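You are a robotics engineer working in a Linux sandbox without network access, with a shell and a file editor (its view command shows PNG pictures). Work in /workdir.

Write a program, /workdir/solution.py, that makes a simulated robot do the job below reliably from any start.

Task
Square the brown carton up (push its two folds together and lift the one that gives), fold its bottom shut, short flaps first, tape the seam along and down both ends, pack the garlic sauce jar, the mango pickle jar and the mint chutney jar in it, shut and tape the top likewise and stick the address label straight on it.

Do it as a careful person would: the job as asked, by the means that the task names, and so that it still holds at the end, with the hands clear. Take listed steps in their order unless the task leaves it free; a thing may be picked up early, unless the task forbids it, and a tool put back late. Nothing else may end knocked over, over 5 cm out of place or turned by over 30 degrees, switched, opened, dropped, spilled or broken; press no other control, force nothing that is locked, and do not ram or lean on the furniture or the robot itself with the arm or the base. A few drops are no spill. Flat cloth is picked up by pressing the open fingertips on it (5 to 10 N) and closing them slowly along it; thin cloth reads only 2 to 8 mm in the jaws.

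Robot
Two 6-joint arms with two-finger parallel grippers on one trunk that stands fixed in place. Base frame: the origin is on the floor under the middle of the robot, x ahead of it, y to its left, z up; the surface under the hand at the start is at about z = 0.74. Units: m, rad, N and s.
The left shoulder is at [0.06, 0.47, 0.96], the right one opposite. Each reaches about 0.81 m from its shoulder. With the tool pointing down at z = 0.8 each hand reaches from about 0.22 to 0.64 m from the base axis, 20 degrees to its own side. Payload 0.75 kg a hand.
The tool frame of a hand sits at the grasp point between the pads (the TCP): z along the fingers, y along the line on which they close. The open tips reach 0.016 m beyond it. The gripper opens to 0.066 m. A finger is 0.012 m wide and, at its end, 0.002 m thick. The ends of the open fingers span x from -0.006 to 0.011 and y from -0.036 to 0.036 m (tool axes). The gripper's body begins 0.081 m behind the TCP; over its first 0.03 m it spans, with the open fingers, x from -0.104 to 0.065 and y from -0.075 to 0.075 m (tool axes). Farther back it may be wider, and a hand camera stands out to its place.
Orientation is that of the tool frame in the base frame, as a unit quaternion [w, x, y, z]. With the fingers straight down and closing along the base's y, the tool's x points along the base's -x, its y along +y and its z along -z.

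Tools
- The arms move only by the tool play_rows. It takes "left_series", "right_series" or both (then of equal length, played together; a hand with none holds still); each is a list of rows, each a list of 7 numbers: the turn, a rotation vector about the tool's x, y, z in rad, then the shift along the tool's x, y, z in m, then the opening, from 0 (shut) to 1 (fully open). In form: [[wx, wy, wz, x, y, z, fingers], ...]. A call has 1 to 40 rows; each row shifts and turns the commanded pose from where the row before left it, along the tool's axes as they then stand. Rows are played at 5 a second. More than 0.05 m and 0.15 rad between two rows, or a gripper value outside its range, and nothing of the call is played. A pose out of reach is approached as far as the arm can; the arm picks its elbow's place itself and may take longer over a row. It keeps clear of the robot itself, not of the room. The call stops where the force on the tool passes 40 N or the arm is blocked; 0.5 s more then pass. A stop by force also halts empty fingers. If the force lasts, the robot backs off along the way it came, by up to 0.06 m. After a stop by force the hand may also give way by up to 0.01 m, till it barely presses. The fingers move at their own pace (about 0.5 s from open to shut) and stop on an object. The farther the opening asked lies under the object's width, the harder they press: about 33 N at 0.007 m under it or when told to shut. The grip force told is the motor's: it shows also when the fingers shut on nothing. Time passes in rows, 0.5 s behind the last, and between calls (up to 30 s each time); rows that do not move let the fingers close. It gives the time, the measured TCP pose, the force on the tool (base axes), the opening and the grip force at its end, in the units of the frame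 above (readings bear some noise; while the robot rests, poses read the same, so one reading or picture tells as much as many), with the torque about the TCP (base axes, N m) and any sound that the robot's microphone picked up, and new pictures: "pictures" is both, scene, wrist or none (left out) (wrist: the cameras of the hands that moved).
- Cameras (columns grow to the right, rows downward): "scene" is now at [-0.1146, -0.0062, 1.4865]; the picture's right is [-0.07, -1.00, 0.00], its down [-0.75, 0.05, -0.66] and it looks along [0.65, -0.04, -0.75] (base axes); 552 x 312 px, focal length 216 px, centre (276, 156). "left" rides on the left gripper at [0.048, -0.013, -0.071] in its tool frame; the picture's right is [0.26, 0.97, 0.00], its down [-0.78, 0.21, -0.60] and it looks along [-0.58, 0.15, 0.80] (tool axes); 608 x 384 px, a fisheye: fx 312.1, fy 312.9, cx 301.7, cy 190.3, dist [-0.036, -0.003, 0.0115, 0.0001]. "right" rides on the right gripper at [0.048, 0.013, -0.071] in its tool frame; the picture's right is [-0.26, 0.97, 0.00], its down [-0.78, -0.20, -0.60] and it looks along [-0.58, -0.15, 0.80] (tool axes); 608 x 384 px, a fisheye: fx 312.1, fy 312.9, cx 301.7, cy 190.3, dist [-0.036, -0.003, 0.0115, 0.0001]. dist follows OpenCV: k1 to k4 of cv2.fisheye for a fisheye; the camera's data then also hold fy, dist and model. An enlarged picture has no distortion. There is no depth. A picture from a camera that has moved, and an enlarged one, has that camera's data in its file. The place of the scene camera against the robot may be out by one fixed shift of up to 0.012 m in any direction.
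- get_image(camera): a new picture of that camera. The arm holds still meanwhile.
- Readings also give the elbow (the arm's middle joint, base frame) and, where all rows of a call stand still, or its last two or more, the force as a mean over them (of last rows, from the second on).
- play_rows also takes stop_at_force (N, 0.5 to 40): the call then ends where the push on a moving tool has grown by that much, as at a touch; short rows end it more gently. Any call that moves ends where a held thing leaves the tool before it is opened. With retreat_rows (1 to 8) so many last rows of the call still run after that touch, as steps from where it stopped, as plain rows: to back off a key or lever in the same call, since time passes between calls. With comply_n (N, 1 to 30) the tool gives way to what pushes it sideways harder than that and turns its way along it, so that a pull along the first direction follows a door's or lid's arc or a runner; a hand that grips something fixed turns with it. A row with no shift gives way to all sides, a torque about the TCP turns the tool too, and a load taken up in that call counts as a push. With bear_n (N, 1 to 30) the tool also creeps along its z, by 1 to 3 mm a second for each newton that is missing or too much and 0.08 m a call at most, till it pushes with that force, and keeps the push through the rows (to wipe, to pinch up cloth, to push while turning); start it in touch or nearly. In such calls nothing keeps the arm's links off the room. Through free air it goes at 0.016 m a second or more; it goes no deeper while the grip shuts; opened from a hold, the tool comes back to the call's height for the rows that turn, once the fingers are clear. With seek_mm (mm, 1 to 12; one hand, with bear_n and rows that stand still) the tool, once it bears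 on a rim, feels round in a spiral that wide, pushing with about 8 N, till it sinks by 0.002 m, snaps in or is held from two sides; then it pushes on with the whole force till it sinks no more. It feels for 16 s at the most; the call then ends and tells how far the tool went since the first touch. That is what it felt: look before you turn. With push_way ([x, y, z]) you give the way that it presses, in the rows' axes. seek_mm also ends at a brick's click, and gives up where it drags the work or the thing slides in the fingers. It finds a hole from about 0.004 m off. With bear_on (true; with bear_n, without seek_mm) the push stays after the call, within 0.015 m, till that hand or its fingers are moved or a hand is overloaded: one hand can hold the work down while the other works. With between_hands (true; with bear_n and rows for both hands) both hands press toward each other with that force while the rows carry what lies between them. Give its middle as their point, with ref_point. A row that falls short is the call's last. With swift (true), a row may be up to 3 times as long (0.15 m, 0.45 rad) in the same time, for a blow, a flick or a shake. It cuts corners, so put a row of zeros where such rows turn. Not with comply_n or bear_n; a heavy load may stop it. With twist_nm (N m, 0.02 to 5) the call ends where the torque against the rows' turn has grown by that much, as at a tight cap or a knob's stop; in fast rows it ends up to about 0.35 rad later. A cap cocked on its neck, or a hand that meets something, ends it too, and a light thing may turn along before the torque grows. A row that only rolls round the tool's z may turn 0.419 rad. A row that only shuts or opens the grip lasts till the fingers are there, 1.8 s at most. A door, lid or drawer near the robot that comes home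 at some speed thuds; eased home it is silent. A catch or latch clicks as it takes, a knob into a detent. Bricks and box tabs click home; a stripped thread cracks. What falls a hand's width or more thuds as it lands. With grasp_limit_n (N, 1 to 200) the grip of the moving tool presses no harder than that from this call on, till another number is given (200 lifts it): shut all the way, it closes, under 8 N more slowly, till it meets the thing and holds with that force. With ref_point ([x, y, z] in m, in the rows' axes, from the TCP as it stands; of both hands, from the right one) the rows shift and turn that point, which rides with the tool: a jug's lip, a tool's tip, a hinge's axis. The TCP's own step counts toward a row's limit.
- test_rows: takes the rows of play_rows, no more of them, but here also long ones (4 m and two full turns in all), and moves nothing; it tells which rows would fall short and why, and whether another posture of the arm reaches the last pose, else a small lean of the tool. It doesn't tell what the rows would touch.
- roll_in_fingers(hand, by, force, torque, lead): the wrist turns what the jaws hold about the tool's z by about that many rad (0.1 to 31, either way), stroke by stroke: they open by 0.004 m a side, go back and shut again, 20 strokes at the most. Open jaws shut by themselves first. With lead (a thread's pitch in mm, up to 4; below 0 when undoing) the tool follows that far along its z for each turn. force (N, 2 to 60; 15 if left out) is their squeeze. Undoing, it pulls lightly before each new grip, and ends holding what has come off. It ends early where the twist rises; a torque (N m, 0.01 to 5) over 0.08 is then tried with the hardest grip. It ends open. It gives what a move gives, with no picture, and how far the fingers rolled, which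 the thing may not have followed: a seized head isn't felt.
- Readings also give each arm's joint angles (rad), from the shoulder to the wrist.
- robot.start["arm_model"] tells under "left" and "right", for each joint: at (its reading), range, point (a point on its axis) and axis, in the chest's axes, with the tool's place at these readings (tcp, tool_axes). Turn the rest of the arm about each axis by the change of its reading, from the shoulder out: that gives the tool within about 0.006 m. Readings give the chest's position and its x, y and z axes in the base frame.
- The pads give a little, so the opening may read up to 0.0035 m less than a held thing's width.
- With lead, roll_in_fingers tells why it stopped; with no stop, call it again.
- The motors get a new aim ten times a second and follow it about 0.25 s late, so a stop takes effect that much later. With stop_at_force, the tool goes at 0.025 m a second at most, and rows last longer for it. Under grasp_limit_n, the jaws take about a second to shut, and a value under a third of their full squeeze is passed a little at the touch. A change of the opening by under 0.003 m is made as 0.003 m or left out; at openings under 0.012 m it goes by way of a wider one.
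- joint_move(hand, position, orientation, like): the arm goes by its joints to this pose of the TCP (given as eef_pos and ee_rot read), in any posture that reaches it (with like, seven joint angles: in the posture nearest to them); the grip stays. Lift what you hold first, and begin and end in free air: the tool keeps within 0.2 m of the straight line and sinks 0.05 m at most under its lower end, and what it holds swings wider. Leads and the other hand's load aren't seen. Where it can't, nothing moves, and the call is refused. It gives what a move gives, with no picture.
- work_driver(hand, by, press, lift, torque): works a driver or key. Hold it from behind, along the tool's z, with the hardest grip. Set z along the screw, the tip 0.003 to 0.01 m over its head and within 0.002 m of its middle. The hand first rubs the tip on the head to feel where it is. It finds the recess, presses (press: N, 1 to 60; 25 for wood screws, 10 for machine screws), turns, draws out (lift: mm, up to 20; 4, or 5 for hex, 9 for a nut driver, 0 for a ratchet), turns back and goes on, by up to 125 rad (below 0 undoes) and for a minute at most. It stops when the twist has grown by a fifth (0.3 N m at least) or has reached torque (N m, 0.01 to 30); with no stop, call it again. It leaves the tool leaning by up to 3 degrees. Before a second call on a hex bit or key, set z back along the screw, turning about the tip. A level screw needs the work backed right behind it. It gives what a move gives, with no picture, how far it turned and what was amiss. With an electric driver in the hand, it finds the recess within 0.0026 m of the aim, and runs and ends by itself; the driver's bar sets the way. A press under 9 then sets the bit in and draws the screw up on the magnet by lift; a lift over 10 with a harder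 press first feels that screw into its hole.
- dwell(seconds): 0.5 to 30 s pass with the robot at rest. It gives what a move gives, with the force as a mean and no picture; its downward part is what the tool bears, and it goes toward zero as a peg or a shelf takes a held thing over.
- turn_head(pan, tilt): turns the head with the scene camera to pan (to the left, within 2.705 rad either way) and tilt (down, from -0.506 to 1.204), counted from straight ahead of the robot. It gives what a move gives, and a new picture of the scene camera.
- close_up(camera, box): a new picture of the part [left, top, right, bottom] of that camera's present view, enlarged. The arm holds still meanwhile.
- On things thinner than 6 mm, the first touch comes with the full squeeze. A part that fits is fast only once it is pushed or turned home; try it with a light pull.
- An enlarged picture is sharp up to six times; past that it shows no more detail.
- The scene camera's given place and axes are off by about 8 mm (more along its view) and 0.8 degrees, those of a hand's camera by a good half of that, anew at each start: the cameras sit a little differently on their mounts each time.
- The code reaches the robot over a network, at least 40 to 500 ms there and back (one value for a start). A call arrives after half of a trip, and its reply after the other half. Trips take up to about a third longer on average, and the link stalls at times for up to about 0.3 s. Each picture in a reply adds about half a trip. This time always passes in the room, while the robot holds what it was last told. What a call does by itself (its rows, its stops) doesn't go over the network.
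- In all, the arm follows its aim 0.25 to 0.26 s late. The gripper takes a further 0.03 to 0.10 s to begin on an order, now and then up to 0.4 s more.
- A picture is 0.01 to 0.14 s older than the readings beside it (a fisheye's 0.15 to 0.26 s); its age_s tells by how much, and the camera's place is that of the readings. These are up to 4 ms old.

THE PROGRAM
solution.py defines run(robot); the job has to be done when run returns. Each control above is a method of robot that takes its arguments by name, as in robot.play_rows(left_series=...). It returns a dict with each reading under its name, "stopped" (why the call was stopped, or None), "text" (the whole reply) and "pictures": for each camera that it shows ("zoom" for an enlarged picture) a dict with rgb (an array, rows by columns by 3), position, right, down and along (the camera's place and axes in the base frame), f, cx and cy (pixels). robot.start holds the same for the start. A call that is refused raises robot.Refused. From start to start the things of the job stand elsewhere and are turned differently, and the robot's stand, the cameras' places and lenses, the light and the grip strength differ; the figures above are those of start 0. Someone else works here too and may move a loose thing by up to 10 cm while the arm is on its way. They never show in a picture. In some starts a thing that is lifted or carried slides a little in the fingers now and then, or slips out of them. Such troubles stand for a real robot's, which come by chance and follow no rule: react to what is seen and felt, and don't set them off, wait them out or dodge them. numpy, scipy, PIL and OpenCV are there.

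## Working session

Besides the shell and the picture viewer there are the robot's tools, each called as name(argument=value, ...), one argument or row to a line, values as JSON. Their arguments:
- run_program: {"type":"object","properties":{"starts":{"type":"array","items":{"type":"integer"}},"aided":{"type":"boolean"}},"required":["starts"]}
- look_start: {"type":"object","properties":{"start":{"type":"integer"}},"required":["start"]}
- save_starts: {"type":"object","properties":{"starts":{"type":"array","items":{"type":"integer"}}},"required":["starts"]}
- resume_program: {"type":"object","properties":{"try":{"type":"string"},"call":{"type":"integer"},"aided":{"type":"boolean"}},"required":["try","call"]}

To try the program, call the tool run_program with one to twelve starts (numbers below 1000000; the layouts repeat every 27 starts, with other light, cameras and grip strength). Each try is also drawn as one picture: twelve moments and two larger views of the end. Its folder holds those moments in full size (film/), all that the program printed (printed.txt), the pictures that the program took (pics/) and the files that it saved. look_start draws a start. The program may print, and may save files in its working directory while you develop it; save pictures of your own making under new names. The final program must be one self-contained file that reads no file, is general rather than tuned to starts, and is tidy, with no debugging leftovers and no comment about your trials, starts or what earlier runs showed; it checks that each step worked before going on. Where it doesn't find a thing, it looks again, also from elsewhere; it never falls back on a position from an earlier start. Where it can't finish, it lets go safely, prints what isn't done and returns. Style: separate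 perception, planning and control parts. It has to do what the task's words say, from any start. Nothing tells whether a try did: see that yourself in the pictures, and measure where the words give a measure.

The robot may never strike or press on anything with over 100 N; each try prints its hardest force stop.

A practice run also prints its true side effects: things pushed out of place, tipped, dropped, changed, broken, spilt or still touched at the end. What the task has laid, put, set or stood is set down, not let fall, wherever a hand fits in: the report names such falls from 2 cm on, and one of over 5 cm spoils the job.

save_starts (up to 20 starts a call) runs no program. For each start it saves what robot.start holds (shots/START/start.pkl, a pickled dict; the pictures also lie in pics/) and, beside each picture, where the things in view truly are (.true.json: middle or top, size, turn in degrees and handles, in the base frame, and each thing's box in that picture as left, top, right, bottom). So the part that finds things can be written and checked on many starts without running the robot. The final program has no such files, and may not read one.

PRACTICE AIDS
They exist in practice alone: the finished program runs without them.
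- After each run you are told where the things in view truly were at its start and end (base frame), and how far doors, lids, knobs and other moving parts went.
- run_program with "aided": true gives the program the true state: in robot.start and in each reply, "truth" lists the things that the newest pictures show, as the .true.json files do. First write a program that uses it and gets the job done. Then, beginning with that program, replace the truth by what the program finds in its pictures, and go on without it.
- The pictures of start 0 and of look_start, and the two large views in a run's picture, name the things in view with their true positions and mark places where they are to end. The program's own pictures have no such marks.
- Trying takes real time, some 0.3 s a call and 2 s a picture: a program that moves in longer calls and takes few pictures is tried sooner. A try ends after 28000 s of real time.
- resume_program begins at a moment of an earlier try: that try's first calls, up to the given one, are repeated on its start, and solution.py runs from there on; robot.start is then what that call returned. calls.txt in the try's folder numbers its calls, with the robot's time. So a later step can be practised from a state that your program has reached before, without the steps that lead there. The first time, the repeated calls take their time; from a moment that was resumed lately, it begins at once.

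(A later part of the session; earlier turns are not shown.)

run_program(
  starts=[1109,1106,1136,1125,1108,1112,1146,1121,1128,1156,1130,1138],
  aided=true,
)

```text
start 1109: the program ran to its end; ended at 572 s after 334 calls; force stops 2, the hardest at 40 N; side effects: none; picture: runs/098_start1109/film.png
truly, at the start (base frame, m): brown carton middle [0.498, -0.118, 0.742], turned -84.0 degrees; garlic sauce jar middle [0.422, 0.124, 0.782], turned 80.0 degrees; brown carton inside top [0.453, -0.123, 0.813], turned -84.0 degrees; mango pickle jar middle [0.435, 0.202, 0.782], turned 80.0 degrees; mint chutney jar middle [0.449, 0.281, 0.782], turned 80.0 degrees; address label middle [0.618, 0.12, 0.815], turned -68.0 degrees; brown carton left bottom flap middle [0.412, -0.092, 0.748], turned to 0.0 degrees (shut 90.0, open 0.0); preserves board middle [0.435, 0.202, 0.744], turned 80.0 degrees; brown carton front bottom flap middle [0.412, -0.127, 0.742], turned to 0.0 degrees (shut 90.0, open 0.0); brown carton back bottom flap middle [0.426, -0.266, 0.751], turned to 0.0 degrees (shut 90.0, open 0.0); brown carton left wall middle [0.494, -0.083, 0.748], turned to 2.0 degrees (shut 90.0, open 0.0); brown carton back wall middle [0.512, -0.257, 0.751], turned to 178.0 degrees (shut 90.0, open 0.0); brown carton left top flap middle [0.576, -0.075, 0.748], turned to 0.0 degrees (shut 90.0, open 0.0); brown carton front top flap middle [0.584, -0.11, 0.742], turned to 0.0 degrees (shut 90.0, open 0.0); brown carton back top flap middle [0.598, -0.249, 0.751], turned to 0.0 degrees (shut 90.0, open 0.0); label feeder middle [0.649, 0.132, 0.777], turned -68.0 degrees
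truly, at the end (base frame, m): brown carton middle [0.467, -0.153, 0.742], turned -77.0 degrees; garlic sauce jar middle [0.422, 0.124, 0.782], turned 80.0 degrees; brown carton inside top [0.424, -0.163, 0.813], turned -77.0 degrees; mango pickle jar middle [0.435, 0.202, 0.782], turned 80.0 degrees; mint chutney jar middle [0.449, 0.281, 0.782], turned 80.0 degrees; address label middle [0.618, 0.12, 0.815], turned -68.0 degrees; striped tea towel middle [0.066, 0.63, 0.987], its own corners [[0.207, 0.637, 0.862], [-0.068, 0.643, 0.861], [-0.068, 0.621, 0.87], [0.206, 0.625, 0.869]], 6% lying open; brown carton back bottom flap middle [0.413, -0.308, 0.76], turned to -0.0 degrees (shut 90.0, open 0.0); brown carton right bottom flap middle [0.425, -0.342, 0.749], turned to -0.0 degrees (shut 90.0, open 0.0); brown carton back wall middle [0.498, -0.289, 0.76], turned to 174.1 degrees (shut 90.0, open 0.0); red tape gun middle [0.524, -0.509, 0.769], turned 11.0 degrees; brown carton front bottom flap middle [0.383, -0.172, 0.742], turned to 0.0 degrees (shut 90.0, open 0.0); preserves board middle [0.435, 0.202, 0.744], turned 80.0 degrees; brown carton left bottom flap middle [0.379, -0.136, 0.753], turned to 0.4 degrees (shut 90.0, open 0.0)
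truly, parts that move: brown carton left bottom flap turns from 90 (shut) to 0 (open) degrees: 0 at the start, 0 to 0.4 on the way, 0.4 at the end; brown carton front bottom flap turns from 90 (shut) to 0 (open) degrees: 0 at the start, 0 to 0.2 on the way, 0 at the end; brown carton back bottom flap turns from 90 (shut) to 0 (open) degrees: 0 at the start, 0 to 0 on the way, -0 at the end; brown carton left wall turns from 90 (shut) to 0 (open) degrees: 2 at the start, 2 to 28.9 on the way, 5.9 at the end; brown carton back wall turns from 90 (shut) to 0 (open) degrees: 178 at the start, 151.1 to 178 on the way, 174.1 at the end; brown carton left top flap turns from 90 (shut) to 0 (open) degrees: 0 at the start, 0 to 0 on the way, 0 at the end; brown carton front top flap turns from 90 (shut) to 0 (open) degrees: 0 at the start, 0 to 0.1 on the way, 0 at the end; brown carton back top flap turns from 90 (shut) to 0 (open) degrees: 0 at the start, 0 to 0 on the way, 0 at the end
16:45:53 [95] Trouble in squaring the carton up: stopped in row 4 (left hand): the force on the tool passed its limit at 40 
[128] Trouble in squaring the carton up: stopped in row 5 (left hand): the force on the tool passed its limit at 40 
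[302] Trouble in squaring the carton up: the hands find no way round the carton
[312] Trouble in squaring the carton up: the hands find no way round the carton
[319] Trouble in squaring the carton up: the hands find no way round the carton
[326] Trouble in squaring the carton up: the hands find no way round the carton
[334] Trouble in squaring the carton up: the hands find no way round the carton
[334] Not done: squaring the carton up, folding the bottom shut, taping the bottom, turning the carton over, packing
steps 0:164 1:551 cpu 66 17:02:11

start 1106: the program ran to its end; ended at 1406 s after 697 calls; force stops 1, the hardest at 40 N; side effects: none; picture: runs/098_start1106/film.png
truly, at the start (base frame, m): brown carton middle [0.416, -0.14, 0.742], turned -125.0 degrees; garlic sauce jar middle [0.322, 0.213, 0.782], turned -64.0 degrees; brown carton inside top [0.379, -0.115, 0.813], turned -125.0 degrees; mango pickle jar middle [0.357, 0.141, 0.782], turned -64.0 degrees; mint chutney jar middle [0.392, 0.069, 0.782], turned -64.0 degrees; address label middle [0.538, 0.215, 0.815], turned -124.0 degrees; preserves board middle [0.357, 0.141, 0.744], turned -64.0 degrees; brown carton left bottom flap middle [0.368, -0.065, 0.748], turned to 0.0 degrees (shut 90.0, open 0.0); brown carton front bottom flap middle [0.345, -0.091, 0.742], turned to 0.0 degrees (shut 90.0, open 0.0); brown carton back bottom flap middle [0.265, -0.206, 0.751], turned to 0.0 degrees (shut 90.0, open 0.0); brown carton left wall middle [0.436, -0.112, 0.748], turned to 2.0 degrees (shut 90.0, open 0.0); label feeder middle [0.566, 0.196, 0.777], turned -124.0 degrees; brown carton back wall middle [0.336, -0.255, 0.751], turned to 178.0 degrees (shut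 90.0, open 0.0); brown carton left top flap middle [0.504, -0.159, 0.748], turned to 0.0 degrees (shut 90.0, open 0.0); brown carton front top flap middle [0.487, -0.19, 0.742], turned to 0.0 degrees (shut 90.0, open 0.0); brown carton back top flap middle [0.407, -0.305, 0.751], turned to 0.0 degrees (shut 90.0, open 0.0)
truly, at the end (base frame, m): brown carton middle [0.446, -0.083, 0.792], turned -45.0 degrees; garlic sauce jar middle [0.386, -0.061, 0.78], turned 67.0 degrees; address label middle [0.418, -0.109, 0.846], turned -135.0 degrees; striped tea towel middle [-0.034, 0.63, 0.987], its own corners [[0.107, 0.637, 0.862], [-0.168, 0.643, 0.861], [-0.168, 0.621, 0.87], [0.106, 0.625, 0.869]], 6% lying open; brown carton back top flap middle [0.37, -0.159, 0.843], turned to 89.9 degrees (shut 90.0, open 0.0); red tape gun middle [0.43, -0.458, 0.769], turned -11.0 degrees; brown carton back wall middle [0.344, -0.184, 0.792], turned to 90.5 degrees (shut 90.0, open 0.0); brown carton right top flap middle [0.445, -0.184, 0.839], turned to 89.9 degrees (shut 90.0, open 0.0); brown carton right wall middle [0.47, -0.21, 0.792], turned to 89.5 degrees (shut 90.0, open 0.0); brown carton left top flap middle [0.345, -0.083, 0.839], turned to 89.9 degrees (shut 90.0, open 0.0); brown carton front top flap middle [0.42, -0.108, 0.843], turned to 90.3 degrees (shut 90.0, open 0.0); preserves board middle [0.357, 0.141, 0.744], turned -64.0 degrees
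truly, parts that move: brown carton left bottom flap turns from 90 (shut) to 0 (open) degrees: 0 at the start, 0 to 90 on the way, 89.7 at the end; brown carton front bottom flap turns from 90 (shut) to 0 (open) degrees: 0 at the start, -0.6 to 90.4 on the way, 90 at the end; brown carton back bottom flap turns from 90 (shut) to 0 (open) degrees: 0 at the start, 0 to 90.3 on the way, 90 at the end; brown carton left wall turns from 90 (shut) to 0 (open) degrees: 2 at the start, 2 to 135 on the way, 89.5 at the end; brown carton back wall turns from 90 (shut) to 0 (open) degrees: 178 at the start, 45 to 178 on the way, 90.5 at the end; brown carton left top flap turns from 90 (shut) to 0 (open) degrees: 0 at the start, 0 to 90 on the way, 89.9 at the end; brown carton front top flap turns from 90 (shut) to 0 (open) degrees: 0 at the start, -0.3 to 90.3 on the way, 90.3 at the end; brown carton back top flap turns from 90 (shut) to 0 (open) degrees: 0 at the start, -2 to 90.3 on the way, 89.9 at the end
16:45:59 [87] Trouble in squaring the carton up: the tape gun has slipped out of the right hand
[201] Trouble in folding the bottom shut: stopped in row 16 (right hand): the arm was blocked
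[356] Trouble in packing the jars: the mint chutney jar has slipped out of the left hand
[697] The carton is packed, taped and labelled.
steps 0:149 1:321 2:529 3:687 4:746 5:1037 6:1167 7:1341 8:1406 cpu 92 17:27:28

start 1136: the program ran to its end; ended at 212 s after 156 calls; force stops 1, the hardest at 40 N; side effects: none; picture: runs/098_start1136/film.png
truly, at the start (base frame, m): brown carton middle [0.498, -0.118, 0.742], turned -84.0 degrees; garlic sauce jar middle [0.422, 0.124, 0.782], turned 80.0 degrees; brown carton inside top [0.453, -0.123, 0.813], turned -84.0 degrees; mango pickle jar middle [0.435, 0.202, 0.782], turned 80.0 degrees; mint chutney jar middle [0.449, 0.281, 0.782], turned 80.0 degrees; address label middle [0.618, 0.12, 0.815], turned -68.0 degrees; preserves board middle [0.435, 0.202, 0.744], turned 80.0 degrees; brown carton left bottom flap middle [0.412, -0.092, 0.748], turned to 0.0 degrees (shut 90.0, open 0.0); brown carton front bottom flap middle [0.412, -0.127, 0.742], turned to 0.0 degrees (shut 90.0, open 0.0); brown carton left wall middle [0.494, -0.083, 0.748], turned to 2.0 degrees (shut 90.0, open 0.0); brown carton back bottom flap middle [0.426, -0.266, 0.751], turned to 0.0 degrees (shut 90.0, open 0.0); brown carton back wall middle [0.512, -0.257, 0.751], turned to 178.0 degrees (shut 90.0, open 0.0); brown carton left top flap middle [0.576, -0.075, 0.748], turned to 0.0 degrees (shut 90.0, open 0.0); label feeder middle [0.649, 0.132, 0.777], turned -68.0 degrees; brown carton front top flap middle [0.584, -0.11, 0.742], turned to 0.0 degrees (shut 90.0, open 0.0)
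truly, at the end (base frame, m): brown carton middle [0.472, -0.123, 0.742], turned -79.0 degrees; garlic sauce jar middle [0.422, 0.124, 0.782], turned 80.0 degrees; brown carton inside top [0.429, -0.131, 0.813], turned -79.0 degrees; mango pickle jar middle [0.435, 0.202, 0.782], turned 80.0 degrees; mint chutney jar middle [0.449, 0.281, 0.782], turned 80.0 degrees; address label middle [0.618, 0.12, 0.815], turned -68.0 degrees; striped tea towel middle [0.066, 0.63, 0.987], its own corners [[0.207, 0.637, 0.862], [-0.068, 0.643, 0.861], [-0.068, 0.621, 0.87], [0.206, 0.625, 0.869]], 6% lying open; brown carton back bottom flap middle [0.413, -0.275, 0.764], turned to 0.0 degrees (shut 90.0, open 0.0); brown carton right bottom flap middle [0.424, -0.31, 0.751], turned to -0.1 degrees (shut 90.0, open 0.0); brown carton back wall middle [0.498, -0.259, 0.764], turned to 172.6 degrees (shut 90.0, open 0.0); red tape gun middle [0.524, -0.509, 0.769], turned 11.0 degrees; preserves board middle [0.435, 0.202, 0.744], turned 80.0 degrees
truly, parts that move: brown carton left bottom flap turns from 90 (shut) to 0 (open) degrees: 0 at the start, 0 to 0.4 on the way, 0.4 at the end; brown carton front bottom flap turns from 90 (shut) to 0 (open) degrees: 0 at the start, 0 to 0.1 on the way, 0 at the end; brown carton left wall turns from 90 (shut) to 0 (open) degrees: 2 at the start, 2 to 30 on the way, 7.4 at the end; brown carton back bottom flap turns from 90 (shut) to 0 (open) degrees: 0 at the start, 0 to 0 on the way, 0 at the end; brown carton back wall turns from 90 (shut) to 0 (open) degrees: 178 at the start, 150 to 178 on the way, 172.6 at the end; brown carton left top flap turns from 90 (shut) to 0 (open) degrees: 0 at the start, 0 to 0 on the way, 0 at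 the end; brown carton front top flap turns from 90 (shut) to 0 (open) degrees: 0 at the start, 0 to 0.1 on the way, 0.1 at the end; brown carton right bottom flap turns from 90 (shut) to 0 (open) degrees: -0 at the start, -0.1 to -0 on the way, -0.1 at the end
16:45:27 [108] Trouble in squaring the carton up: stopped in row 5 (left hand): the force on the tool passed its limit at 40 
[120] Trouble in squaring the carton up: the hands find no way round the carton
[127] Trouble in squaring the carton up: the hands find no way round the carton
[135] Trouble in squaring the carton up: the hands find no way round the carton
[142] Trouble in squaring the carton up: the hands find no way round the carton
[149] Trouble in squaring the carton up: the hands find no way round the carton
[156] Trouble in squaring the carton up: the hands find no way round the carton
[156] Not done: squaring the carton up, folding the bottom shut, taping the bottom, turning the carton over, packing
steps 0:144 1:201 cpu 24 16:52:24

start 1125: the program ran to its end; ended at 1304 s after 548 calls; force stops 0; side effects: none; picture: runs/098_start1125/film.png
truly, at the start (base frame, m): garlic sauce jar middle [0.478, 0.107, 0.782], turned -176.0 degrees; brown carton inside top [0.416, -0.116, 0.813], turned -109.0 degrees; mango pickle jar middle [0.398, 0.101, 0.782], turned -176.0 degrees; mint chutney jar middle [0.318, 0.095, 0.782], turned -176.0 degrees; address label middle [0.593, 0.193, 0.815], turned -96.0 degrees; preserves board middle [0.398, 0.101, 0.744], turned -176.0 degrees; brown carton back bottom flap middle [0.332, -0.235, 0.751], turned to 0.0 degrees (shut 90.0, open 0.0); brown carton front bottom flap middle [0.377, -0.103, 0.742], turned to 0.0 degrees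 (shut 90.0, open 0.0); brown carton left bottom flap middle [0.392, -0.071, 0.748], turned to 0.0 degrees (shut 90.0, open 0.0); brown carton back wall middle [0.414, -0.263, 0.751], turned to 178.0 degrees (shut 90.0, open 0.0); brown carton left wall middle [0.47, -0.097, 0.748], turned to 2.0 degrees (shut 90.0, open 0.0); brown carton back top flap middle [0.496, -0.29, 0.751], turned to 0.0 degrees (shut 90.0, open 0.0); brown carton left top flap middle [0.548, -0.123, 0.748], turned to 0.0 degrees (shut 90.0, open 0.0); brown carton front top flap middle [0.54, -0.158, 0.742], turned to 0.0 degrees (shut 90.0, open 0.0); label feeder middle [0.626, 0.19, 0.777], turned -96.0 degrees
truly, at the end (base frame, m): brown carton middle [0.435, -0.083, 0.792], turned -46.0 degrees; garlic sauce jar middle [0.374, -0.074, 0.78], turned -122.0 degrees; address label middle [0.408, -0.107, 0.845], turned -135.0 degrees; brown carton back top flap middle [0.358, -0.159, 0.843], turned to 89.8 degrees (shut 90.0, open 0.0); brown carton back wall middle [0.333, -0.184, 0.792], turned to 90.4 degrees (shut 90.0, open 0.0); brown carton right top flap middle [0.434, -0.184, 0.839], turned to 89.8 degrees (shut 90.0, open 0.0); red tape gun middle [0.457, -0.467, 0.769], turned -10.0 degrees; brown carton right wall middle [0.458, -0.21, 0.792], turned to 89.6 degrees (shut 90.0, open 0.0); brown carton left top flap middle [0.335, -0.082, 0.839], turned to 89.8 degrees (shut 90.0, open 0.0); brown carton front top flap middle [0.41, -0.108, 0.843], turned to 90.2 degrees (shut 90.0, open 0.0)
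truly, parts that move: brown carton back bottom flap turns from 90 (shut) to 0 (open) degrees: 0 at the start, -0.2 to 90.3 on the way, 90 at the end; brown carton front bottom flap turns from 90 (shut) to 0 (open) degrees: 0 at the start, 0 to 90.3 on the way, 90 at the end; brown carton left bottom flap turns from 90 (shut) to 0 (open) degrees: 0 at the start, 0 to 90 on the way, 89.7 at the end; brown carton back wall turns from 90 (shut) to 0 (open) degrees: 178 at the start, 45 to 178 on the way, 90.4 at the end; brown carton left wall turns from 90 (shut) to 0 (open) degrees: 2 at the start, 2 to 135 on the way, 89.6 at the end; brown carton back top flap turns from 90 (shut) to 0 (open) degrees: 0 at the start, -2.9 to 90.3 on the way, 89.8 at the end; brown carton left top flap turns from 90 (shut) to 0 (open) degrees: 0 at the start, 0 to 90 on the way, 89.8 at the end; brown carton front top flap turns from 90 (shut) to 0 (open) degrees: 0 at the start, -0.4 to 90.2 on the way, 90.2 at the end
16:44:54 [548] The carton is packed, taped and labelled.
steps 0:178 1:340 2:478 3:652 4:708 5:929 6:1056 7:1238 8:1303 cpu 73 17:24:21

start 1108: the program ran to its end; ended at 1195 s after 652 calls; force stops 0; side effects: none; picture: runs/098_start1108/film.png
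truly, at the start (base frame, m): brown carton middle [0.475, -0.11, 0.742], turned -97.0 degrees; garlic sauce jar middle [0.437, 0.245, 0.782], turned -115.0 degrees; brown carton inside top [0.431, -0.105, 0.813], turned -97.0 degrees; mango pickle jar middle [0.403, 0.172, 0.782], turned -115.0 degrees; mint chutney jar middle [0.369, 0.1, 0.782], turned -115.0 degrees; address label middle [0.591, 0.178, 0.815], turned -105.0 degrees; red napkin middle [0.628, 0.426, 0.755], its own corners [[0.659, 0.46, 0.741], [0.709, 0.41, 0.741], [0.672, 0.348, 0.741], [0.536, 0.502, 0.741]], 32% lying open; preserves board middle [0.403, 0.172, 0.744], turned -115.0 degrees; label feeder middle [0.623, 0.169, 0.777], turned -105.0 degrees; brown carton left bottom flap middle [0.397, -0.065, 0.748], turned to 0.0 degrees (shut 90.0, open 0.0); brown carton front bottom flap middle [0.389, -0.1, 0.742], turned to 0.0 degrees (shut 90.0, open 0.0); brown carton left wall middle [0.479, -0.075, 0.748], turned to 2.0 degrees (shut 90.0, open 0.0); brown carton back bottom flap middle [0.372, -0.238, 0.751], turned to 0.0 degrees (shut 90.0, open 0.0); brown carton back wall middle [0.458, -0.249, 0.751], turned to 178.0 degrees (shut 90.0, open 0.0); brown carton left top flap middle [0.561, -0.085, 0.748], turned to 0.0 degrees (shut 90.0, open 0.0); brown carton front top flap middle [0.561, -0.121, 0.742], turned to 0.0 degrees (shut 90.0, open 0.0)
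truly, at the end (base frame, m): brown carton middle [0.442, -0.08, 0.792], turned -47.0 degrees; garlic sauce jar middle [0.381, -0.068, 0.78], turned -62.0 degrees; address label middle [0.418, -0.105, 0.845], turned -136.0 degrees; striped tea towel middle [0.016, 0.63, 0.987], its own corners [[0.157, 0.637, 0.862], [-0.118, 0.643, 0.861], [-0.118, 0.621, 0.87], [0.156, 0.625, 0.869]], 6% lying open; brown carton back top flap middle [0.365, -0.154, 0.843], turned to 89.7 degrees (shut 90.0, open 0.0); brown carton back wall middle [0.339, -0.179, 0.792], turned to 90.5 degrees (shut 90.0, open 0.0); brown carton right top flap middle [0.439, -0.181, 0.839], turned to 89.9 degrees (shut 90.0, open 0.0); red tape gun middle [0.477, -0.516, 0.769], turned 18.0 degrees; brown carton right wall middle [0.464, -0.207, 0.792], turned to 89.5 degrees (shut 90.0, open 0.0); brown carton front top flap middle [0.417, -0.104, 0.843], turned to 90.3 degrees (shut 90.0, open 0.0); brown carton left top flap middle [0.342, -0.077, 0.839], turned to 89.9 degrees (shut 90.0, open 0.0); preserves board middle [0.403, 0.172, 0.744], turned -115.0 degrees
truly, parts that move: brown carton left bottom flap turns from 90 (shut) to 0 (open) degrees: 0 at the start, 0 to 90 on the way, 89.7 at the end; brown carton front bottom flap turns from 90 (shut) to 0 (open) degrees: 0 at the start, 0 to 90.3 on the way, 90 at the end; brown carton left wall turns from 90 (shut) to 0 (open) degrees: 2 at the start, 2 to 135 on the way, 89.5 at the end; brown carton back bottom flap turns from 90 (shut) to 0 (open) degrees: 0 at the start, -1.2 to 90.3 on the way, 90 at the end; brown carton back wall turns from 90 (shut) to 0 (open) degrees: 178 at the start, 45 to 178 on the way, 90.5 at the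 end; brown carton left top flap turns from 90 (shut) to 0 (open) degrees: 0 at the start, 0 to 90 on the way, 89.9 at the end; brown carton front top flap turns from 90 (shut) to 0 (open) degrees: 0 at the start, -0.4 to 90.3 on the way, 90.3 at the end; brown carton right bottom flap turns from 90 (shut) to 0 (open) degrees: -0 at the start, -0 to 90 on the way, 89.7 at the end
16:45:24 [295] Trouble in packing the jars: a pose was out of reach
[652] The carton is packed, taped and labelled.
steps 0:145 1:216 2:330 3:493 4:539 5:738 6:842 7:1138 8:1194 cpu 64 17:23:37

start 1112: the program ran to its end; ended at 813 s after 408 calls; force stops 0; side effects: none; picture: runs/098_start1112/film.png
truly, at the start (base frame, m): brown carton middle [0.456, -0.092, 0.742], turned -88.0 degrees; garlic sauce jar middle [0.414, 0.3, 0.782], turned -101.0 degrees; brown carton inside top [0.411, -0.093, 0.813], turned -88.0 degrees; mango pickle jar middle [0.398, 0.222, 0.782], turned -101.0 degrees; mint chutney jar middle [0.382, 0.143, 0.782], turned -101.0 degrees; address label middle [0.523, 0.158, 0.815], turned -84.0 degrees; brown carton left bottom flap middle [0.372, -0.059, 0.748], turned to 0.0 degrees (shut 90.0, open 0.0); brown carton front bottom flap middle [0.37, -0.094, 0.742], turned to 0.0 degrees (shut 90.0, open 0.0); preserves board middle [0.398, 0.222, 0.744], turned -101.0 degrees; brown carton left wall middle [0.455, -0.057, 0.748], turned to 2.0 degrees (shut 90.0, open 0.0); brown carton back bottom flap middle [0.374, -0.234, 0.751], turned to 0.0 degrees (shut 90.0, open 0.0); label feeder middle [0.556, 0.162, 0.777], turned -84.0 degrees; brown carton left top flap middle [0.537, -0.054, 0.748], turned to 0.0 degrees (shut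 90.0, open 0.0); brown carton back wall middle [0.46, -0.232, 0.751], turned to 178.0 degrees (shut 90.0, open 0.0); brown carton front top flap middle [0.542, -0.089, 0.742], turned to 0.0 degrees (shut 90.0, open 0.0); brown carton back top flap middle [0.546, -0.229, 0.751], turned to 0.0 degrees (shut 90.0, open 0.0)
truly, at the end (base frame, m): brown carton middle [0.348, -0.174, 0.861], turned -44.0 degrees; garlic sauce jar middle [0.414, 0.3, 0.782], turned -101.0 degrees; brown carton inside top [0.397, -0.122, 0.906], turned -44.0 degrees; mango pickle jar middle [0.398, 0.222, 0.782], turned -101.0 degrees; mint chutney jar middle [0.382, 0.143, 0.782], turned -101.0 degrees; address label middle [0.523, 0.158, 0.815], turned -84.0 degrees; brown carton front bottom flap middle [0.372, -0.148, 0.912], turned to 90.0 degrees (shut 90.0, open 0.0); brown carton right bottom flap middle [0.449, -0.172, 0.908], turned to 90.0 degrees (shut 90.0, open 0.0); brown carton right wall middle [0.475, -0.197, 0.861], turned to 89.6 degrees (shut 90.0, open 0.0); striped tea towel middle [-0.034, 0.68, 0.987], its own corners [[0.107, 0.687, 0.862], [-0.168, 0.693, 0.861], [-0.168, 0.671, 0.87], [0.106, 0.675, 0.869]], 6% lying open; brown carton left bottom flap middle [0.346, -0.073, 0.908], turned to 90.0 degrees (shut 90.0, open 0.0); brown carton back bottom flap middle [0.423, -0.097, 0.912], turned to 90.3 degrees (shut 90.0, open 0.0); brown carton front top flap middle [0.348, -0.174, 0.775], turned to 0.4 degrees (shut 90.0, open 0.0); preserves board middle [0.398, 0.222, 0.744], turned -101.0 degrees; red tape gun middle [0.503, -0.526, 0.769], turned 47.0 degrees; brown carton left wall middle [0.321, -0.048, 0.861], turned to 89.6 degrees (shut 90.0,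 open 0.0)
truly, parts that move: brown carton left bottom flap turns from 90 (shut) to 0 (open) degrees: 0 at the start, 0 to 90 on the way, 90 at the end; brown carton front bottom flap turns from 90 (shut) to 0 (open) degrees: 0 at the start, 0 to 90.3 on the way, 90 at the end; brown carton left wall turns from 90 (shut) to 0 (open) degrees: 2 at the start, 2 to 135 on the way, 89.6 at the end; brown carton back bottom flap turns from 90 (shut) to 0 (open) degrees: 0 at the start, -0.6 to 90.3 on the way, 90.3 at the end; brown carton left top flap turns from 90 (shut) to 0 (open) degrees: 0 at the start, 0 to 0 on the way, 0 at the end; brown carton back wall turns from 90 (shut) to 0 (open) degrees: 178 at the start, 45 to 178 on the way, 90.4 at the end; brown carton front top flap turns from 90 (shut) to 0 (open) degrees: 0 at the start, -0.3 to 1.4 on the way, 0.4 at the end; brown carton back top flap turns from 90 (shut) to 0 (open) degrees: 0 at the start, -1.8 to 2 on the way, 1.2 at the end
16:45:22 [198] Trouble in taping the bottom: the tape gun has slipped out of the right hand
[277] Trouble in taping the bottom: the gun's roller does not run as it should
[382] Trouble in taping the bottom: the tape gun has slipped out of the right hand
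[393] Trouble in taping the bottom: no hand finds a way to the tape gun
[398] Trouble in taping the bottom: no hand finds a way to the tape gun
[403] Trouble in taping the bottom: no hand finds a way to the tape gun
[408] Trouble in taping the bottom: no hand finds a way to the tape gun
[408] Trouble in letting go: no hand finds a way to the tape gun
[408] Not done: taping the bottom, turning the carton over, packing the jars, folding the top shut, taping the top, 
steps 0:160 1:270 2:385 3:799 cpu 48 17:11:12

start 1146: the program ran to its end; ended at 1270 s after 581 calls; force stops 1, the hardest at 40 N; side effects: none; picture: runs/098_start1146/film.png
truly, at the start (base frame, m): brown carton middle [0.401, -0.125, 0.742], turned -99.0 degrees; garlic sauce jar middle [0.355, 0.078, 0.782], turned 95.0 degrees; brown carton inside top [0.357, -0.118, 0.813], turned -99.0 degrees; mango pickle jar middle [0.348, 0.158, 0.782], turned 95.0 degrees; mint chutney jar middle [0.341, 0.238, 0.782], turned 95.0 degrees; address label middle [0.542, 0.202, 0.815], turned -77.0 degrees; preserves board middle [0.348, 0.158, 0.744], turned 95.0 degrees; brown carton left bottom flap middle [0.325, -0.077, 0.748], turned to 0.0 degrees (shut 90.0, open 0.0); brown carton front bottom flap middle [0.316, -0.111, 0.742], turned to 0.0 degrees (shut 90.0, open 0.0); brown carton left wall middle [0.407, -0.09, 0.748], turned to 2.0 degrees (shut 90.0, open 0.0); brown carton back bottom flap middle [0.294, -0.249, 0.751], turned to 0.0 degrees (shut 90.0, open 0.0); brown carton left top flap middle [0.488, -0.103, 0.748], turned to 0.0 degrees (shut 90.0, open 0.0); brown carton back wall middle [0.379, -0.263, 0.751], turned to 178.0 degrees (shut 90.0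, open 0.0); brown carton front top flap middle [0.486, -0.138, 0.742], turned to 0.0 degrees (shut 90.0, open 0.0); label feeder middle [0.574, 0.21, 0.777], turned -77.0 degrees; brown carton back top flap middle [0.464, -0.276, 0.751], turned to 0.0 degrees (shut 90.0, open 0.0)
truly, at the end (base frame, m): brown carton middle [0.443, -0.084, 0.792], turned -46.0 degrees; mint chutney jar middle [0.379, -0.069, 0.78], turned -90.0 degrees; address label middle [0.416, -0.11, 0.845], turned -136.0 degrees; brown carton back top flap middle [0.366, -0.159, 0.843], turned to 89.9 degrees (shut 90.0, open 0.0); red tape gun middle [0.438, -0.453, 0.769], turned 8.0 degrees; brown carton back wall middle [0.34, -0.183, 0.792], turned to 90.3 degrees (shut 90.0, open 0.0); brown carton right top flap middle [0.441, -0.185, 0.839], turned to 89.9 degrees (shut 90.0, open 0.0); striped tea towel middle [-0.034, 0.68, 0.987], its own corners [[0.107, 0.687, 0.862], [-0.168, 0.693, 0.861], [-0.168, 0.671, 0.87], [0.106, 0.675, 0.869]], 6% lying open; brown carton right wall middle [0.465, -0.211, 0.792], turned to 89.7 degrees (shut 90.0, open 0.0); brown carton left top flap middle [0.342, -0.082, 0.839], turned to 89.9 degrees (shut 90.0, open 0.0); brown carton front top flap middle [0.417, -0.108, 0.843], turned to 90.3 degrees (shut 90.0, open 0.0); preserves board middle [0.348, 0.158, 0.744], turned 95.0 degrees
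truly, parts that move: brown carton left bottom flap turns from 90 (shut) to 0 (open) degrees: 0 at the start, 0 to 90 on the way, 89.7 at the end; brown carton front bottom flap turns from 90 (shut) to 0 (open) degrees: 0 at the start, 0 to 90.3 on the way, 90 at the end; brown carton left wall turns from 90 (shut) to 0 (open) degrees: 2 at the start, 2 to 135 on the way, 89.7 at the end; brown carton back bottom flap turns from 90 (shut) to 0 (open) degrees: 0 at the start, 0 to 90.3 on the way, 90 at the end; brown carton left top flap turns from 90 (shut) to 0 (open) degrees: 0 at the start, 0 to 90 on the way, 89.9 at the end; brown carton back wall turns from 90 (shut) to 0 (open) degrees: 178 at the start, 45 to 178 on the way, 90.3 at the end; brown carton front top flap turns from 90 (shut) to 0 (open) degrees: 0 at the start, -0.1 to 90.3 on the way, 90.3 at the end; brown carton back top flap turns from 90 (shut) to 0 (open) degrees: 0 at the start, -1.8 to 90.3 on the way, 89.9 at the end
16:45:24 [581] The carton is packed, taped and labelled.
steps 0:155 1:305 2:423 3:605 4:664 5:892 6:1014 7:1198 8:1269 cpu 67 17:23:13

start 1121: the program ran to its end; ended at 1164 s after 604 calls; force stops 0; side effects: none; picture: runs/098_start1121/film.png
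truly, at the start (base frame, m): brown carton middle [0.464, -0.107, 0.742], turned -76.0 degrees; garlic sauce jar middle [0.375, 0.195, 0.782], turned 65.0 degrees; brown carton inside top [0.421, -0.118, 0.813], turned -76.0 degrees; mango pickle jar middle [0.409, 0.267, 0.782], turned 65.0 degrees; mint chutney jar middle [0.443, 0.34, 0.782], turned 65.0 degrees; address label middle [0.572, 0.134, 0.815], turned -94.0 degrees; brown carton left bottom flap middle [0.376, -0.093, 0.748], turned to 0.0 degrees (shut 90.0, open 0.0); brown carton front bottom flap middle [0.38, -0.128, 0.742], turned to 0.0 degrees (shut 90.0, open 0.0); brown carton left wall middle [0.456, -0.073, 0.748], turned to 2.0 degrees (shut 90.0, open 0.0); brown carton left top flap middle [0.536, -0.053, 0.748], turned to 0.0 degrees (shut 90.0, open 0.0); brown carton front top flap middle [0.548, -0.086, 0.742], turned to 0.0 degrees (shut 90.0, open 0.0); brown carton back bottom flap middle [0.414, -0.264, 0.751], turned to 0.0 degrees (shut 90.0, open 0.0); brown carton back wall middle [0.498, -0.243, 0.751], turned to 178.0 degrees (shut 90.0, open 0.0); preserves board middle [0.409, 0.267, 0.744], turned 65.0 degrees; label feeder middle [0.605, 0.132, 0.777], turned -94.0 degrees; brown carton back top flap middle [0.582, -0.222, 0.751], turned to 0.0 degrees (shut 90.0, open 0.0)
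truly, at the end (base frame, m): brown carton middle [0.439, -0.076, 0.792], turned -44.0 degrees; mint chutney jar middle [0.38, -0.071, 0.78], turned 91.0 degrees; address label middle [0.414, -0.102, 0.845], turned -133.0 degrees; striped tea towel middle [0.016, 0.63, 0.987], its own corners [[0.157, 0.637, 0.862], [-0.118, 0.643, 0.861], [-0.118, 0.621, 0.87], [0.156, 0.625, 0.869]], 6% lying open; brown carton back top flap middle [0.366, -0.155, 0.843], turned to 89.9 degrees (shut 90.0, open 0.0); brown carton back wall middle [0.341, -0.18, 0.792], turned to 90.4 degrees (shut 90.0, open 0.0); brown carton right top flap middle [0.442, -0.177, 0.839], turned to 89.9 degrees (shut 90.0, open 0.0); preserves board middle [0.409, 0.268, 0.744], turned 65.0 degrees; red tape gun middle [0.482, -0.483, 0.769], turned -9.0 degrees; brown carton right wall middle [0.468, -0.202, 0.792], turned to 89.6 degrees (shut 90.0, open 0.0); brown carton left top flap middle [0.339, -0.079, 0.839], turned to 89.9 degrees (shut 90.0, open 0.0); brown carton front top flap middle [0.415, -0.102, 0.843], turned to 90.2 degrees (shut 90.0, open 0.0)
truly, parts that move: brown carton left bottom flap turns from 90 (shut) to 0 (open) degrees: 0 at the start, 0 to 90 on the way, 89.7 at the end; brown carton front bottom flap turns from 90 (shut) to 0 (open) degrees: 0 at the start, 0 to 90.3 on the way, 90 at the end; brown carton left wall turns from 90 (shut) to 0 (open) degrees: 2 at the start, 2 to 135 on the way, 89.6 at the end; brown carton left top flap turns from 90 (shut) to 0 (open) degrees: 0 at the start, 0 to 90 on the way, 89.9 at the end; brown carton front top flap turns from 90 (shut) to 0 (open) degrees: 0 at the start, 0 to 90.3 on the way, 90.2 at the end; brown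 carton back bottom flap turns from 90 (shut) to 0 (open) degrees: 0 at the start, 0 to 90.3 on the way, 90 at the end; brown carton back wall turns from 90 (shut) to 0 (open) degrees: 178 at the start, 45 to 178 on the way, 90.4 at the end; brown carton back top flap turns from 90 (shut) to 0 (open) degrees: 0 at the start, -1.8 to 90.3 on the way, 89.9 at the end
16:44:53 [604] The carton is packed, taped and labelled.
steps 0:153 1:269 2:384 3:542 4:599 5:829 6:946 7:1097 8:1164 cpu 58 17:21:36

start 1128: the program ran to its end; ended at 1259 s after 593 calls; force stops 0; side effects: none; picture: runs/098_start1128/film.png
truly, at the start (base frame, m): brown carton middle [0.412, -0.126, 0.742], turned -65.0 degrees; garlic sauce jar middle [0.378, 0.329, 0.782], turned -88.0 degrees; brown carton inside top [0.372, -0.144, 0.813], turned -65.0 degrees; mango pickle jar middle [0.381, 0.25, 0.782], turned -88.0 degrees; mint chutney jar middle [0.383, 0.17, 0.782], turned -88.0 degrees; address label middle [0.529, 0.181, 0.815], turned -104.0 degrees; brown carton left bottom flap middle [0.322, -0.128, 0.748], turned to 0.0 degrees (shut 90.0, open 0.0); brown carton left wall middle [0.397, -0.094, 0.748], turned to 2.0 degrees (shut 90.0, open 0.0); brown carton front bottom flap middle [0.334, -0.162, 0.742], turned to 0.0 degrees (shut 90.0, open 0.0); brown carton left top flap middle [0.472, -0.059, 0.748], turned to 0.0 degrees (shut 90.0, open 0.0); brown carton front top flap middle [0.49, -0.089, 0.742], turned to 0.0 degrees (shut 90.0, open 0.0); brown carton back bottom flap middle [0.393, -0.289, 0.751], turned to 0.0 degrees (shut 90.0, open 0.0); brown carton back wall middle [0.471, -0.252, 0.751], turned to 178.0 degrees (shut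 90.0, open 0.0); preserves board middle [0.381, 0.25, 0.744], turned -88.0 degrees; brown carton back top flap middle [0.549, -0.216, 0.751], turned to 0.0 degrees (shut 90.0, open 0.0); label feeder middle [0.561, 0.173, 0.777], turned -104.0 degrees
truly, at the end (base frame, m): brown carton middle [0.437, -0.08, 0.792], turned -46.0 degrees; garlic sauce jar middle [0.375, -0.068, 0.78], turned 131.0 degrees; address label middle [0.413, -0.107, 0.845], turned -135.0 degrees; striped tea towel middle [-0.034, 0.63, 0.987], its own corners [[0.107, 0.637, 0.862], [-0.168, 0.643, 0.861], [-0.168, 0.621, 0.87], [0.106, 0.625, 0.869]], 6% lying open; brown carton back top flap middle [0.36, -0.156, 0.843], turned to 89.9 degrees (shut 90.0, open 0.0); red tape gun middle [0.43, -0.472, 0.769], turned 5.0 degrees; brown carton back wall middle [0.334, -0.181, 0.792], turned to 90.3 degrees (shut 90.0, open 0.0); brown carton right top flap middle [0.435, -0.181, 0.839], turned to 89.9 degrees (shut 90.0, open 0.0); preserves board middle [0.381, 0.25, 0.744], turned -88.0 degrees; brown carton right wall middle [0.46, -0.207, 0.792], turned to 89.7 degrees (shut 90.0, open 0.0); brown carton left top flap middle [0.336, -0.079, 0.839], turned to 89.9 degrees (shut 90.0, open 0.0); brown carton front top flap middle [0.411, -0.105, 0.843], turned to 90.2 degrees (shut 90.0, open 0.0)
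truly, parts that move: brown carton left bottom flap turns from 90 (shut) to 0 (open) degrees: 0 at the start, 0 to 90 on the way, 89.7 at the end; brown carton left wall turns from 90 (shut) to 0 (open) degrees: 2 at the start, 2 to 135 on the way, 89.7 at the end; brown carton front bottom flap turns from 90 (shut) to 0 (open) degrees: 0 at the start, 0 to 90.3 on the way, 90 at the end; brown carton left top flap turns from 90 (shut) to 0 (open) degrees: 0 at the start, 0 to 90 on the way, 89.9 at the end; brown carton front top flap turns from 90 (shut) to 0 (open) degrees: 0 at the start, -1.5 to 90.3 on the way, 90.2 at the end; brown carton back bottom flap turns from 90 (shut) to 0 (open) degrees: 0 at the start, 0 to 90.3 on the way, 90 at the end; brown carton back wall turns from 90 (shut) to 0 (open) degrees: 178 at the start, 45 to 178 on the way, 90.3 at the end; brown carton back top flap turns from 90 (shut) to 0 (open) degrees: 0 at the start, -2.2 to 90.3 on the way, 89.9 at the end
16:44:54 [373] Trouble in packing the jars: the garlic sauce jar is not to be seen
[593] The carton is packed, taped and labelled.
steps 0:157 1:227 2:340 3:509 4:572 5:892 6:1006 7:1186 8:1258 cpu 55 17:23:42

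start 1156: the program ran to its end; ended at 1192 s after 669 calls; force stops 1, the hardest at 40 N; side effects: none; picture: runs/098_start1156/film.png
truly, at the start (base frame, m): brown carton middle [0.449, -0.103, 0.742], turned -82.0 degrees; garlic sauce jar middle [0.356, 0.08, 0.782], turned 76.0 degrees; brown carton inside top [0.405, -0.109, 0.813], turned -82.0 degrees; mango pickle jar middle [0.375, 0.157, 0.782], turned 76.0 degrees; mint chutney jar middle [0.394, 0.235, 0.782], turned 76.0 degrees; address label middle [0.533, 0.276, 0.815], turned -114.0 degrees; brown carton left bottom flap middle [0.363, -0.079, 0.748], turned to 0.0 degrees (shut 90.0, open 0.0); brown carton front bottom flap middle [0.364, -0.114, 0.742], turned to 0.0 degrees (shut 90.0, open 0.0); brown carton left wall middle [0.445, -0.068, 0.748], turned to 2.0 degrees (shut 90.0, open 0.0); brown carton back bottom flap middle [0.382, -0.253, 0.751], turned to 0.0 degrees (shut 90.0, open 0.0); brown carton back wall middle [0.468, -0.241, 0.751], turned to 178.0 degrees (shut 90.0, open 0.0); brown carton left top flap middle [0.526, -0.057, 0.748], turned to 0.0 degrees (shut 90.0, open 0.0); brown carton front top flap middle [0.535, -0.091, 0.742], turned to 0.0 degrees (shut 90.0, open 0.0); preserves board middle [0.375, 0.157, 0.744], turned 76.0 degrees; brown carton back top flap middle [0.553, -0.23, 0.751], turned to 0.0 degrees (shut 90.0, open 0.0); label feeder middle [0.563, 0.263, 0.777], turned -114.0 degrees
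truly, at the end (base frame, m): brown carton middle [0.433, -0.103, 0.742], turned -75.0 degrees; garlic sauce jar middle [0.356, 0.08, 0.782], turned 76.0 degrees; brown carton inside top [0.39, -0.114, 0.813], turned -75.0 degrees; mango pickle jar middle [0.375, 0.157, 0.782], turned 76.0 degrees; mint chutney jar middle [0.394, 0.235, 0.782], turned 76.0 degrees; address label middle [0.533, 0.276, 0.815], turned -114.0 degrees; red tape gun middle [0.43, -0.454, 0.769], turned 3.0 degrees; brown carton back bottom flap middle [0.386, -0.259, 0.762], turned to 0.0 degrees (shut 90.0, open 0.0); brown carton right bottom flap middle [0.4, -0.293, 0.75], turned to -0.1 degrees (shut 90.0, open 0.0); striped tea towel middle [-0.034, 0.68, 0.987], its own corners [[0.107, 0.687, 0.862], [-0.168, 0.693, 0.861], [-0.168, 0.671, 0.87], [0.106, 0.675, 0.869]], 6% lying open; brown carton back wall middle [0.47, -0.237, 0.762], turned to 173.4 degrees (shut 90.0, open 0.0); preserves board middle [0.375, 0.157, 0.744], turned 76.0 degrees
truly, parts that move: brown carton left bottom flap turns from 90 (shut) to 0 (open) degrees: 0 at the start, 0 to 0.4 on the way, 0.4 at the end; brown carton front bottom flap turns from 90 (shut) to 0 (open) degrees: 0 at the start, 0 to 0.2 on the way, 0 at the end; brown carton left wall turns from 90 (shut) to 0 (open) degrees: 2 at the start, 2 to 29.8 on the way, 6.6 at the end; brown carton back bottom flap turns from 90 (shut) to 0 (open) degrees: 0 at the start, 0 to 0 on the way, 0 at the end; brown carton back wall turns from 90 (shut) to 0 (open) degrees: 178 at the start, 150.3 to 178 on the way, 173.4 at the end; brown carton left top flap turns from 90 (shut) to 0 (open) degrees: 0 at the start, 0 to 0.1 on the way, 0.1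 at the end; brown carton front top flap turns from 90 (shut) to 0 (open) degrees: 0 at the start, 0 to 0.1 on the way, 0.1 at the end; brown carton back top flap turns from 90 (shut) to 0 (open) degrees: 0 at the start, 0 to 0 on the way, 0 at the end
16:45:53 [109] Trouble in squaring the carton up: stopped in row 5 (left hand): the force on the tool passed its limit at 40 
[316] Trouble in squaring the carton up: the carton does not stay square
[529] Trouble in squaring the carton up: the carton does not stay square
[645] Trouble in squaring the carton up: the hands find no way round the carton
[652] Trouble in squaring the carton up: the hands find no way round the carton
[661] Trouble in squaring the carton up: the hands find no way round the carton
[669] Trouble in squaring the carton up: the hands find no way round the carton
[669] Not done: squaring the carton up, folding the bottom shut, taping the bottom, turning the carton over, packing
steps 0:174 1:1174 cpu 159 17:19:39

start 1130: the program ran to its end; ended at 1075 s after 588 calls; force stops 0; side effects: none; picture: runs/098_start1130/film.png
truly, at the start (base frame, m): brown carton middle [0.402, -0.087, 0.742], turned -63.0 degrees; garlic sauce jar middle [0.391, 0.135, 0.782], turned 107.0 degrees; brown carton inside top [0.362, -0.107, 0.813], turned -63.0 degrees; mango pickle jar middle [0.367, 0.212, 0.782], turned 107.0 degrees; mint chutney jar middle [0.344, 0.288, 0.782], turned 107.0 degrees; address label middle [0.519, 0.273, 0.815], turned -103.0 degrees; brown carton left bottom flap middle [0.312, -0.093, 0.748], turned to 0.0 degrees (shut 90.0, open 0.0); brown carton front bottom flap middle [0.324, -0.126, 0.742], turned to 0.0 degrees (shut 90.0, open 0.0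); brown carton left wall middle [0.386, -0.056, 0.748], turned to 2.0 degrees (shut 90.0, open 0.0); brown carton left top flap middle [0.46, -0.019, 0.748], turned to 0.0 degrees (shut 90.0, open 0.0); brown carton front top flap middle [0.479, -0.049, 0.742], turned to 0.0 degrees (shut 90.0, open 0.0); brown carton back bottom flap middle [0.387, -0.251, 0.751], turned to 0.0 degrees (shut 90.0, open 0.0); brown carton back wall middle [0.464, -0.212, 0.751], turned to 178.0 degrees (shut 90.0, open 0.0); preserves board middle [0.367, 0.212, 0.744], turned 107.0 degrees; brown carton back top flap middle [0.541, -0.174, 0.751], turned to 0.0 degrees (shut 90.0, open 0.0); label feeder middle [0.551, 0.265, 0.777], turned -103.0 degrees
truly, at the end (base frame, m): brown carton middle [0.45, -0.079, 0.792], turned -44.0 degrees; mint chutney jar middle [0.387, -0.065, 0.78], turned -136.0 degrees; address label middle [0.425, -0.105, 0.845], turned -133.0 degrees; red tape gun middle [0.43, -0.39, 0.769], turned -15.0 degrees; brown carton back top flap middle [0.375, -0.157, 0.843], turned to 89.9 degrees (shut 90.0, open 0.0); brown carton back wall middle [0.35, -0.183, 0.792], turned to 90.1 degrees (shut 90.0, open 0.0); brown carton right top flap middle [0.451, -0.18, 0.839], turned to 89.9 degrees (shut 90.0, open 0.0); preserves board middle [0.368, 0.211, 0.744], turned 107.0 degrees; brown carton right wall middle [0.477, -0.205, 0.792], turned to 89.9 degrees (shut 90.0, open 0.0); brown carton left top flap middle [0.349, -0.082, 0.839], turned to 89.9 degrees (shut 90.0, open 0.0); striped tea towel middle [-0.034, 0.73, 0.987], its own corners [[0.107, 0.737, 0.862], [-0.168, 0.743, 0.861], [-0.168, 0.721, 0.87], [0.106, 0.725, 0.869]], 6% lying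 open; brown carton front top flap middle [0.425, -0.105, 0.843], turned to 90.2 degrees (shut 90.0, open 0.0)
truly, parts that move: brown carton left bottom flap turns from 90 (shut) to 0 (open) degrees: 0 at the start, 0 to 90 on the way, 89.7 at the end; brown carton front bottom flap turns from 90 (shut) to 0 (open) degrees: 0 at the start, 0 to 90.3 on the way, 90 at the end; brown carton left wall turns from 90 (shut) to 0 (open) degrees: 2 at the start, 2 to 135 on the way, 89.9 at the end; brown carton left top flap turns from 90 (shut) to 0 (open) degrees: 0 at the start, 0 to 90 on the way, 89.9 at the end; brown carton front top flap turns from 90 (shut) to 0 (open) degrees: 0 at the start, -1.5 to 90.3 on the way, 90.2 at the end; brown carton back bottom flap turns from 90 (shut) to 0 (open) degrees: 0 at the start, -0.5 to 90.3 on the way, 90 at the end; brown carton back wall turns from 90 (shut) to 0 (open) degrees: 178 at the start, 45 to 178 on the way, 90.1 at the end; brown carton back top flap turns from 90 (shut) to 0 (open) degrees: 0 at the start, -2.1 to 90.3 on the way, 89.9 at the end
16:44:54 [588] The carton is packed, taped and labelled.
steps 0:135 1:210 2:324 3:485 4:533 5:758 6:856 7:1012 8:1075 cpu 62 17:20:21

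start 1138: the program ran to its end; ended at 1122 s after 513 calls; force stops 0; side effects: none; picture: runs/098_start1138/film.png
truly, at the start (base frame, m): brown carton middle [0.438, -0.125, 0.742], turned -83.0 degrees; garlic sauce jar middle [0.33, 0.068, 0.782], turned 88.0 degrees; brown carton inside top [0.394, -0.13, 0.813], turned -83.0 degrees; mango pickle jar middle [0.332, 0.148, 0.782], turned 88.0 degrees; mint chutney jar middle [0.335, 0.228, 0.782], turned 88.0 degrees; address label middle [0.459, 0.218, 0.815], turned -82.0 degrees; label feeder middle [0.492, 0.223, 0.777], turned -82.0 degrees; brown carton left bottom flap middle [0.352, -0.099, 0.748], turned to 0.0 degrees (shut 90.0, open 0.0); brown carton front bottom flap middle [0.353, -0.135, 0.742], turned to 0.0 degrees (shut 90.0, open 0.0); brown carton left wall middle [0.434, -0.09, 0.748], turned to 2.0 degrees (shut 90.0, open 0.0); preserves board middle [0.332, 0.148, 0.744], turned 88.0 degrees; brown carton back bottom flap middle [0.369, -0.274, 0.751], turned to 0.0 degrees (shut 90.0, open 0.0); brown carton back wall middle [0.455, -0.263, 0.751], turned to 178.0 degrees (shut 90.0, open 0.0); brown carton left top flap middle [0.516, -0.08, 0.748], turned to 0.0 degrees (shut 90.0, open 0.0); brown carton front top flap middle [0.524, -0.114, 0.742], turned to 0.0 degrees (shut 90.0, open 0.0); brown carton back top flap middle [0.541, -0.253, 0.751], turned to 0.0 degrees (shut 90.0, open 0.0)
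truly, at the end (base frame, m): brown carton middle [0.448, -0.08, 0.792], turned -45.0 degrees; mint chutney jar middle [0.389, -0.065, 0.78], turned -137.0 degrees; address label middle [0.422, -0.103, 0.845], turned -134.0 degrees; red tape gun middle [0.417, -0.439, 0.769], turned -7.0 degrees; brown carton back top flap middle [0.373, -0.158, 0.843], turned to 89.8 degrees (shut 90.0, open 0.0); brown carton back wall middle [0.348, -0.183, 0.792], turned to 90.4 degrees (shut 90.0, open 0.0); brown carton right top flap middle [0.448, -0.181, 0.839], turned to 89.9 degrees (shut 90.0, open 0.0); striped tea towel middle [-0.034, 0.68, 0.987], its own corners [[0.107, 0.687, 0.862], [-0.168, 0.693, 0.861], [-0.168, 0.671, 0.87], [0.106, 0.675, 0.869]], 6% lying open; brown carton right wall middle [0.474, -0.206, 0.792], turned to 89.6 degrees (shut 90.0, open 0.0); brown carton left top flap middle [0.347, -0.081, 0.839], turned to 89.9 degrees (shut 90.0, open 0.0); brown carton front top flap middle [0.423, -0.105, 0.843], turned to 90.3 degrees (shut 90.0, open 0.0); label feeder middle [0.492, 0.223, 0.777], turned -82.0 degrees; preserves board middle [0.333, 0.147, 0.744], turned 88.0 degrees
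truly, parts that move: brown carton left bottom flap turns from 90 (shut) to 0 (open) degrees: 0 at the start, 0 to 90 on the way, 89.7 at the end; brown carton front bottom flap turns from 90 (shut) to 0 (open) degrees: 0 at the start, 0 to 90.3 on the way, 90 at the end; brown carton left wall turns from 90 (shut) to 0 (open) degrees: 2 at the start, 2 to 135 on the way, 89.6 at the end; brown carton back bottom flap turns from 90 (shut) to 0 (open) degrees: 0 at the start, 0 to 90.3 on the way, 90 at the end; brown carton back wall turns from 90 (shut) to 0 (open) degrees: 178 at the start, 45 to 178 on the way, 90.4 at the end; brown carton left top flap turns from 90 (shut) to 0 (open) degrees: 0 at the start, 0 to 90 on the way, 89.9 at the end; brown carton front top flap turns from 90 (shut) to 0 (open) degrees: 0 at the start, -0.5 to 90.3 on the way, 90.3 at the end; brown carton back top flap turns from 90 (shut) to 0 (open) degrees: 0 at the start, -1.8 to 90.3 on the way, 89.8 at the end
16:45:54 [513] The carton is packed, taped and labelled.
steps 0:152 1:241 2:359 3:517 4:571 5:772 6:890 7:1063 8:1121 cpu 61 17:20:28
```

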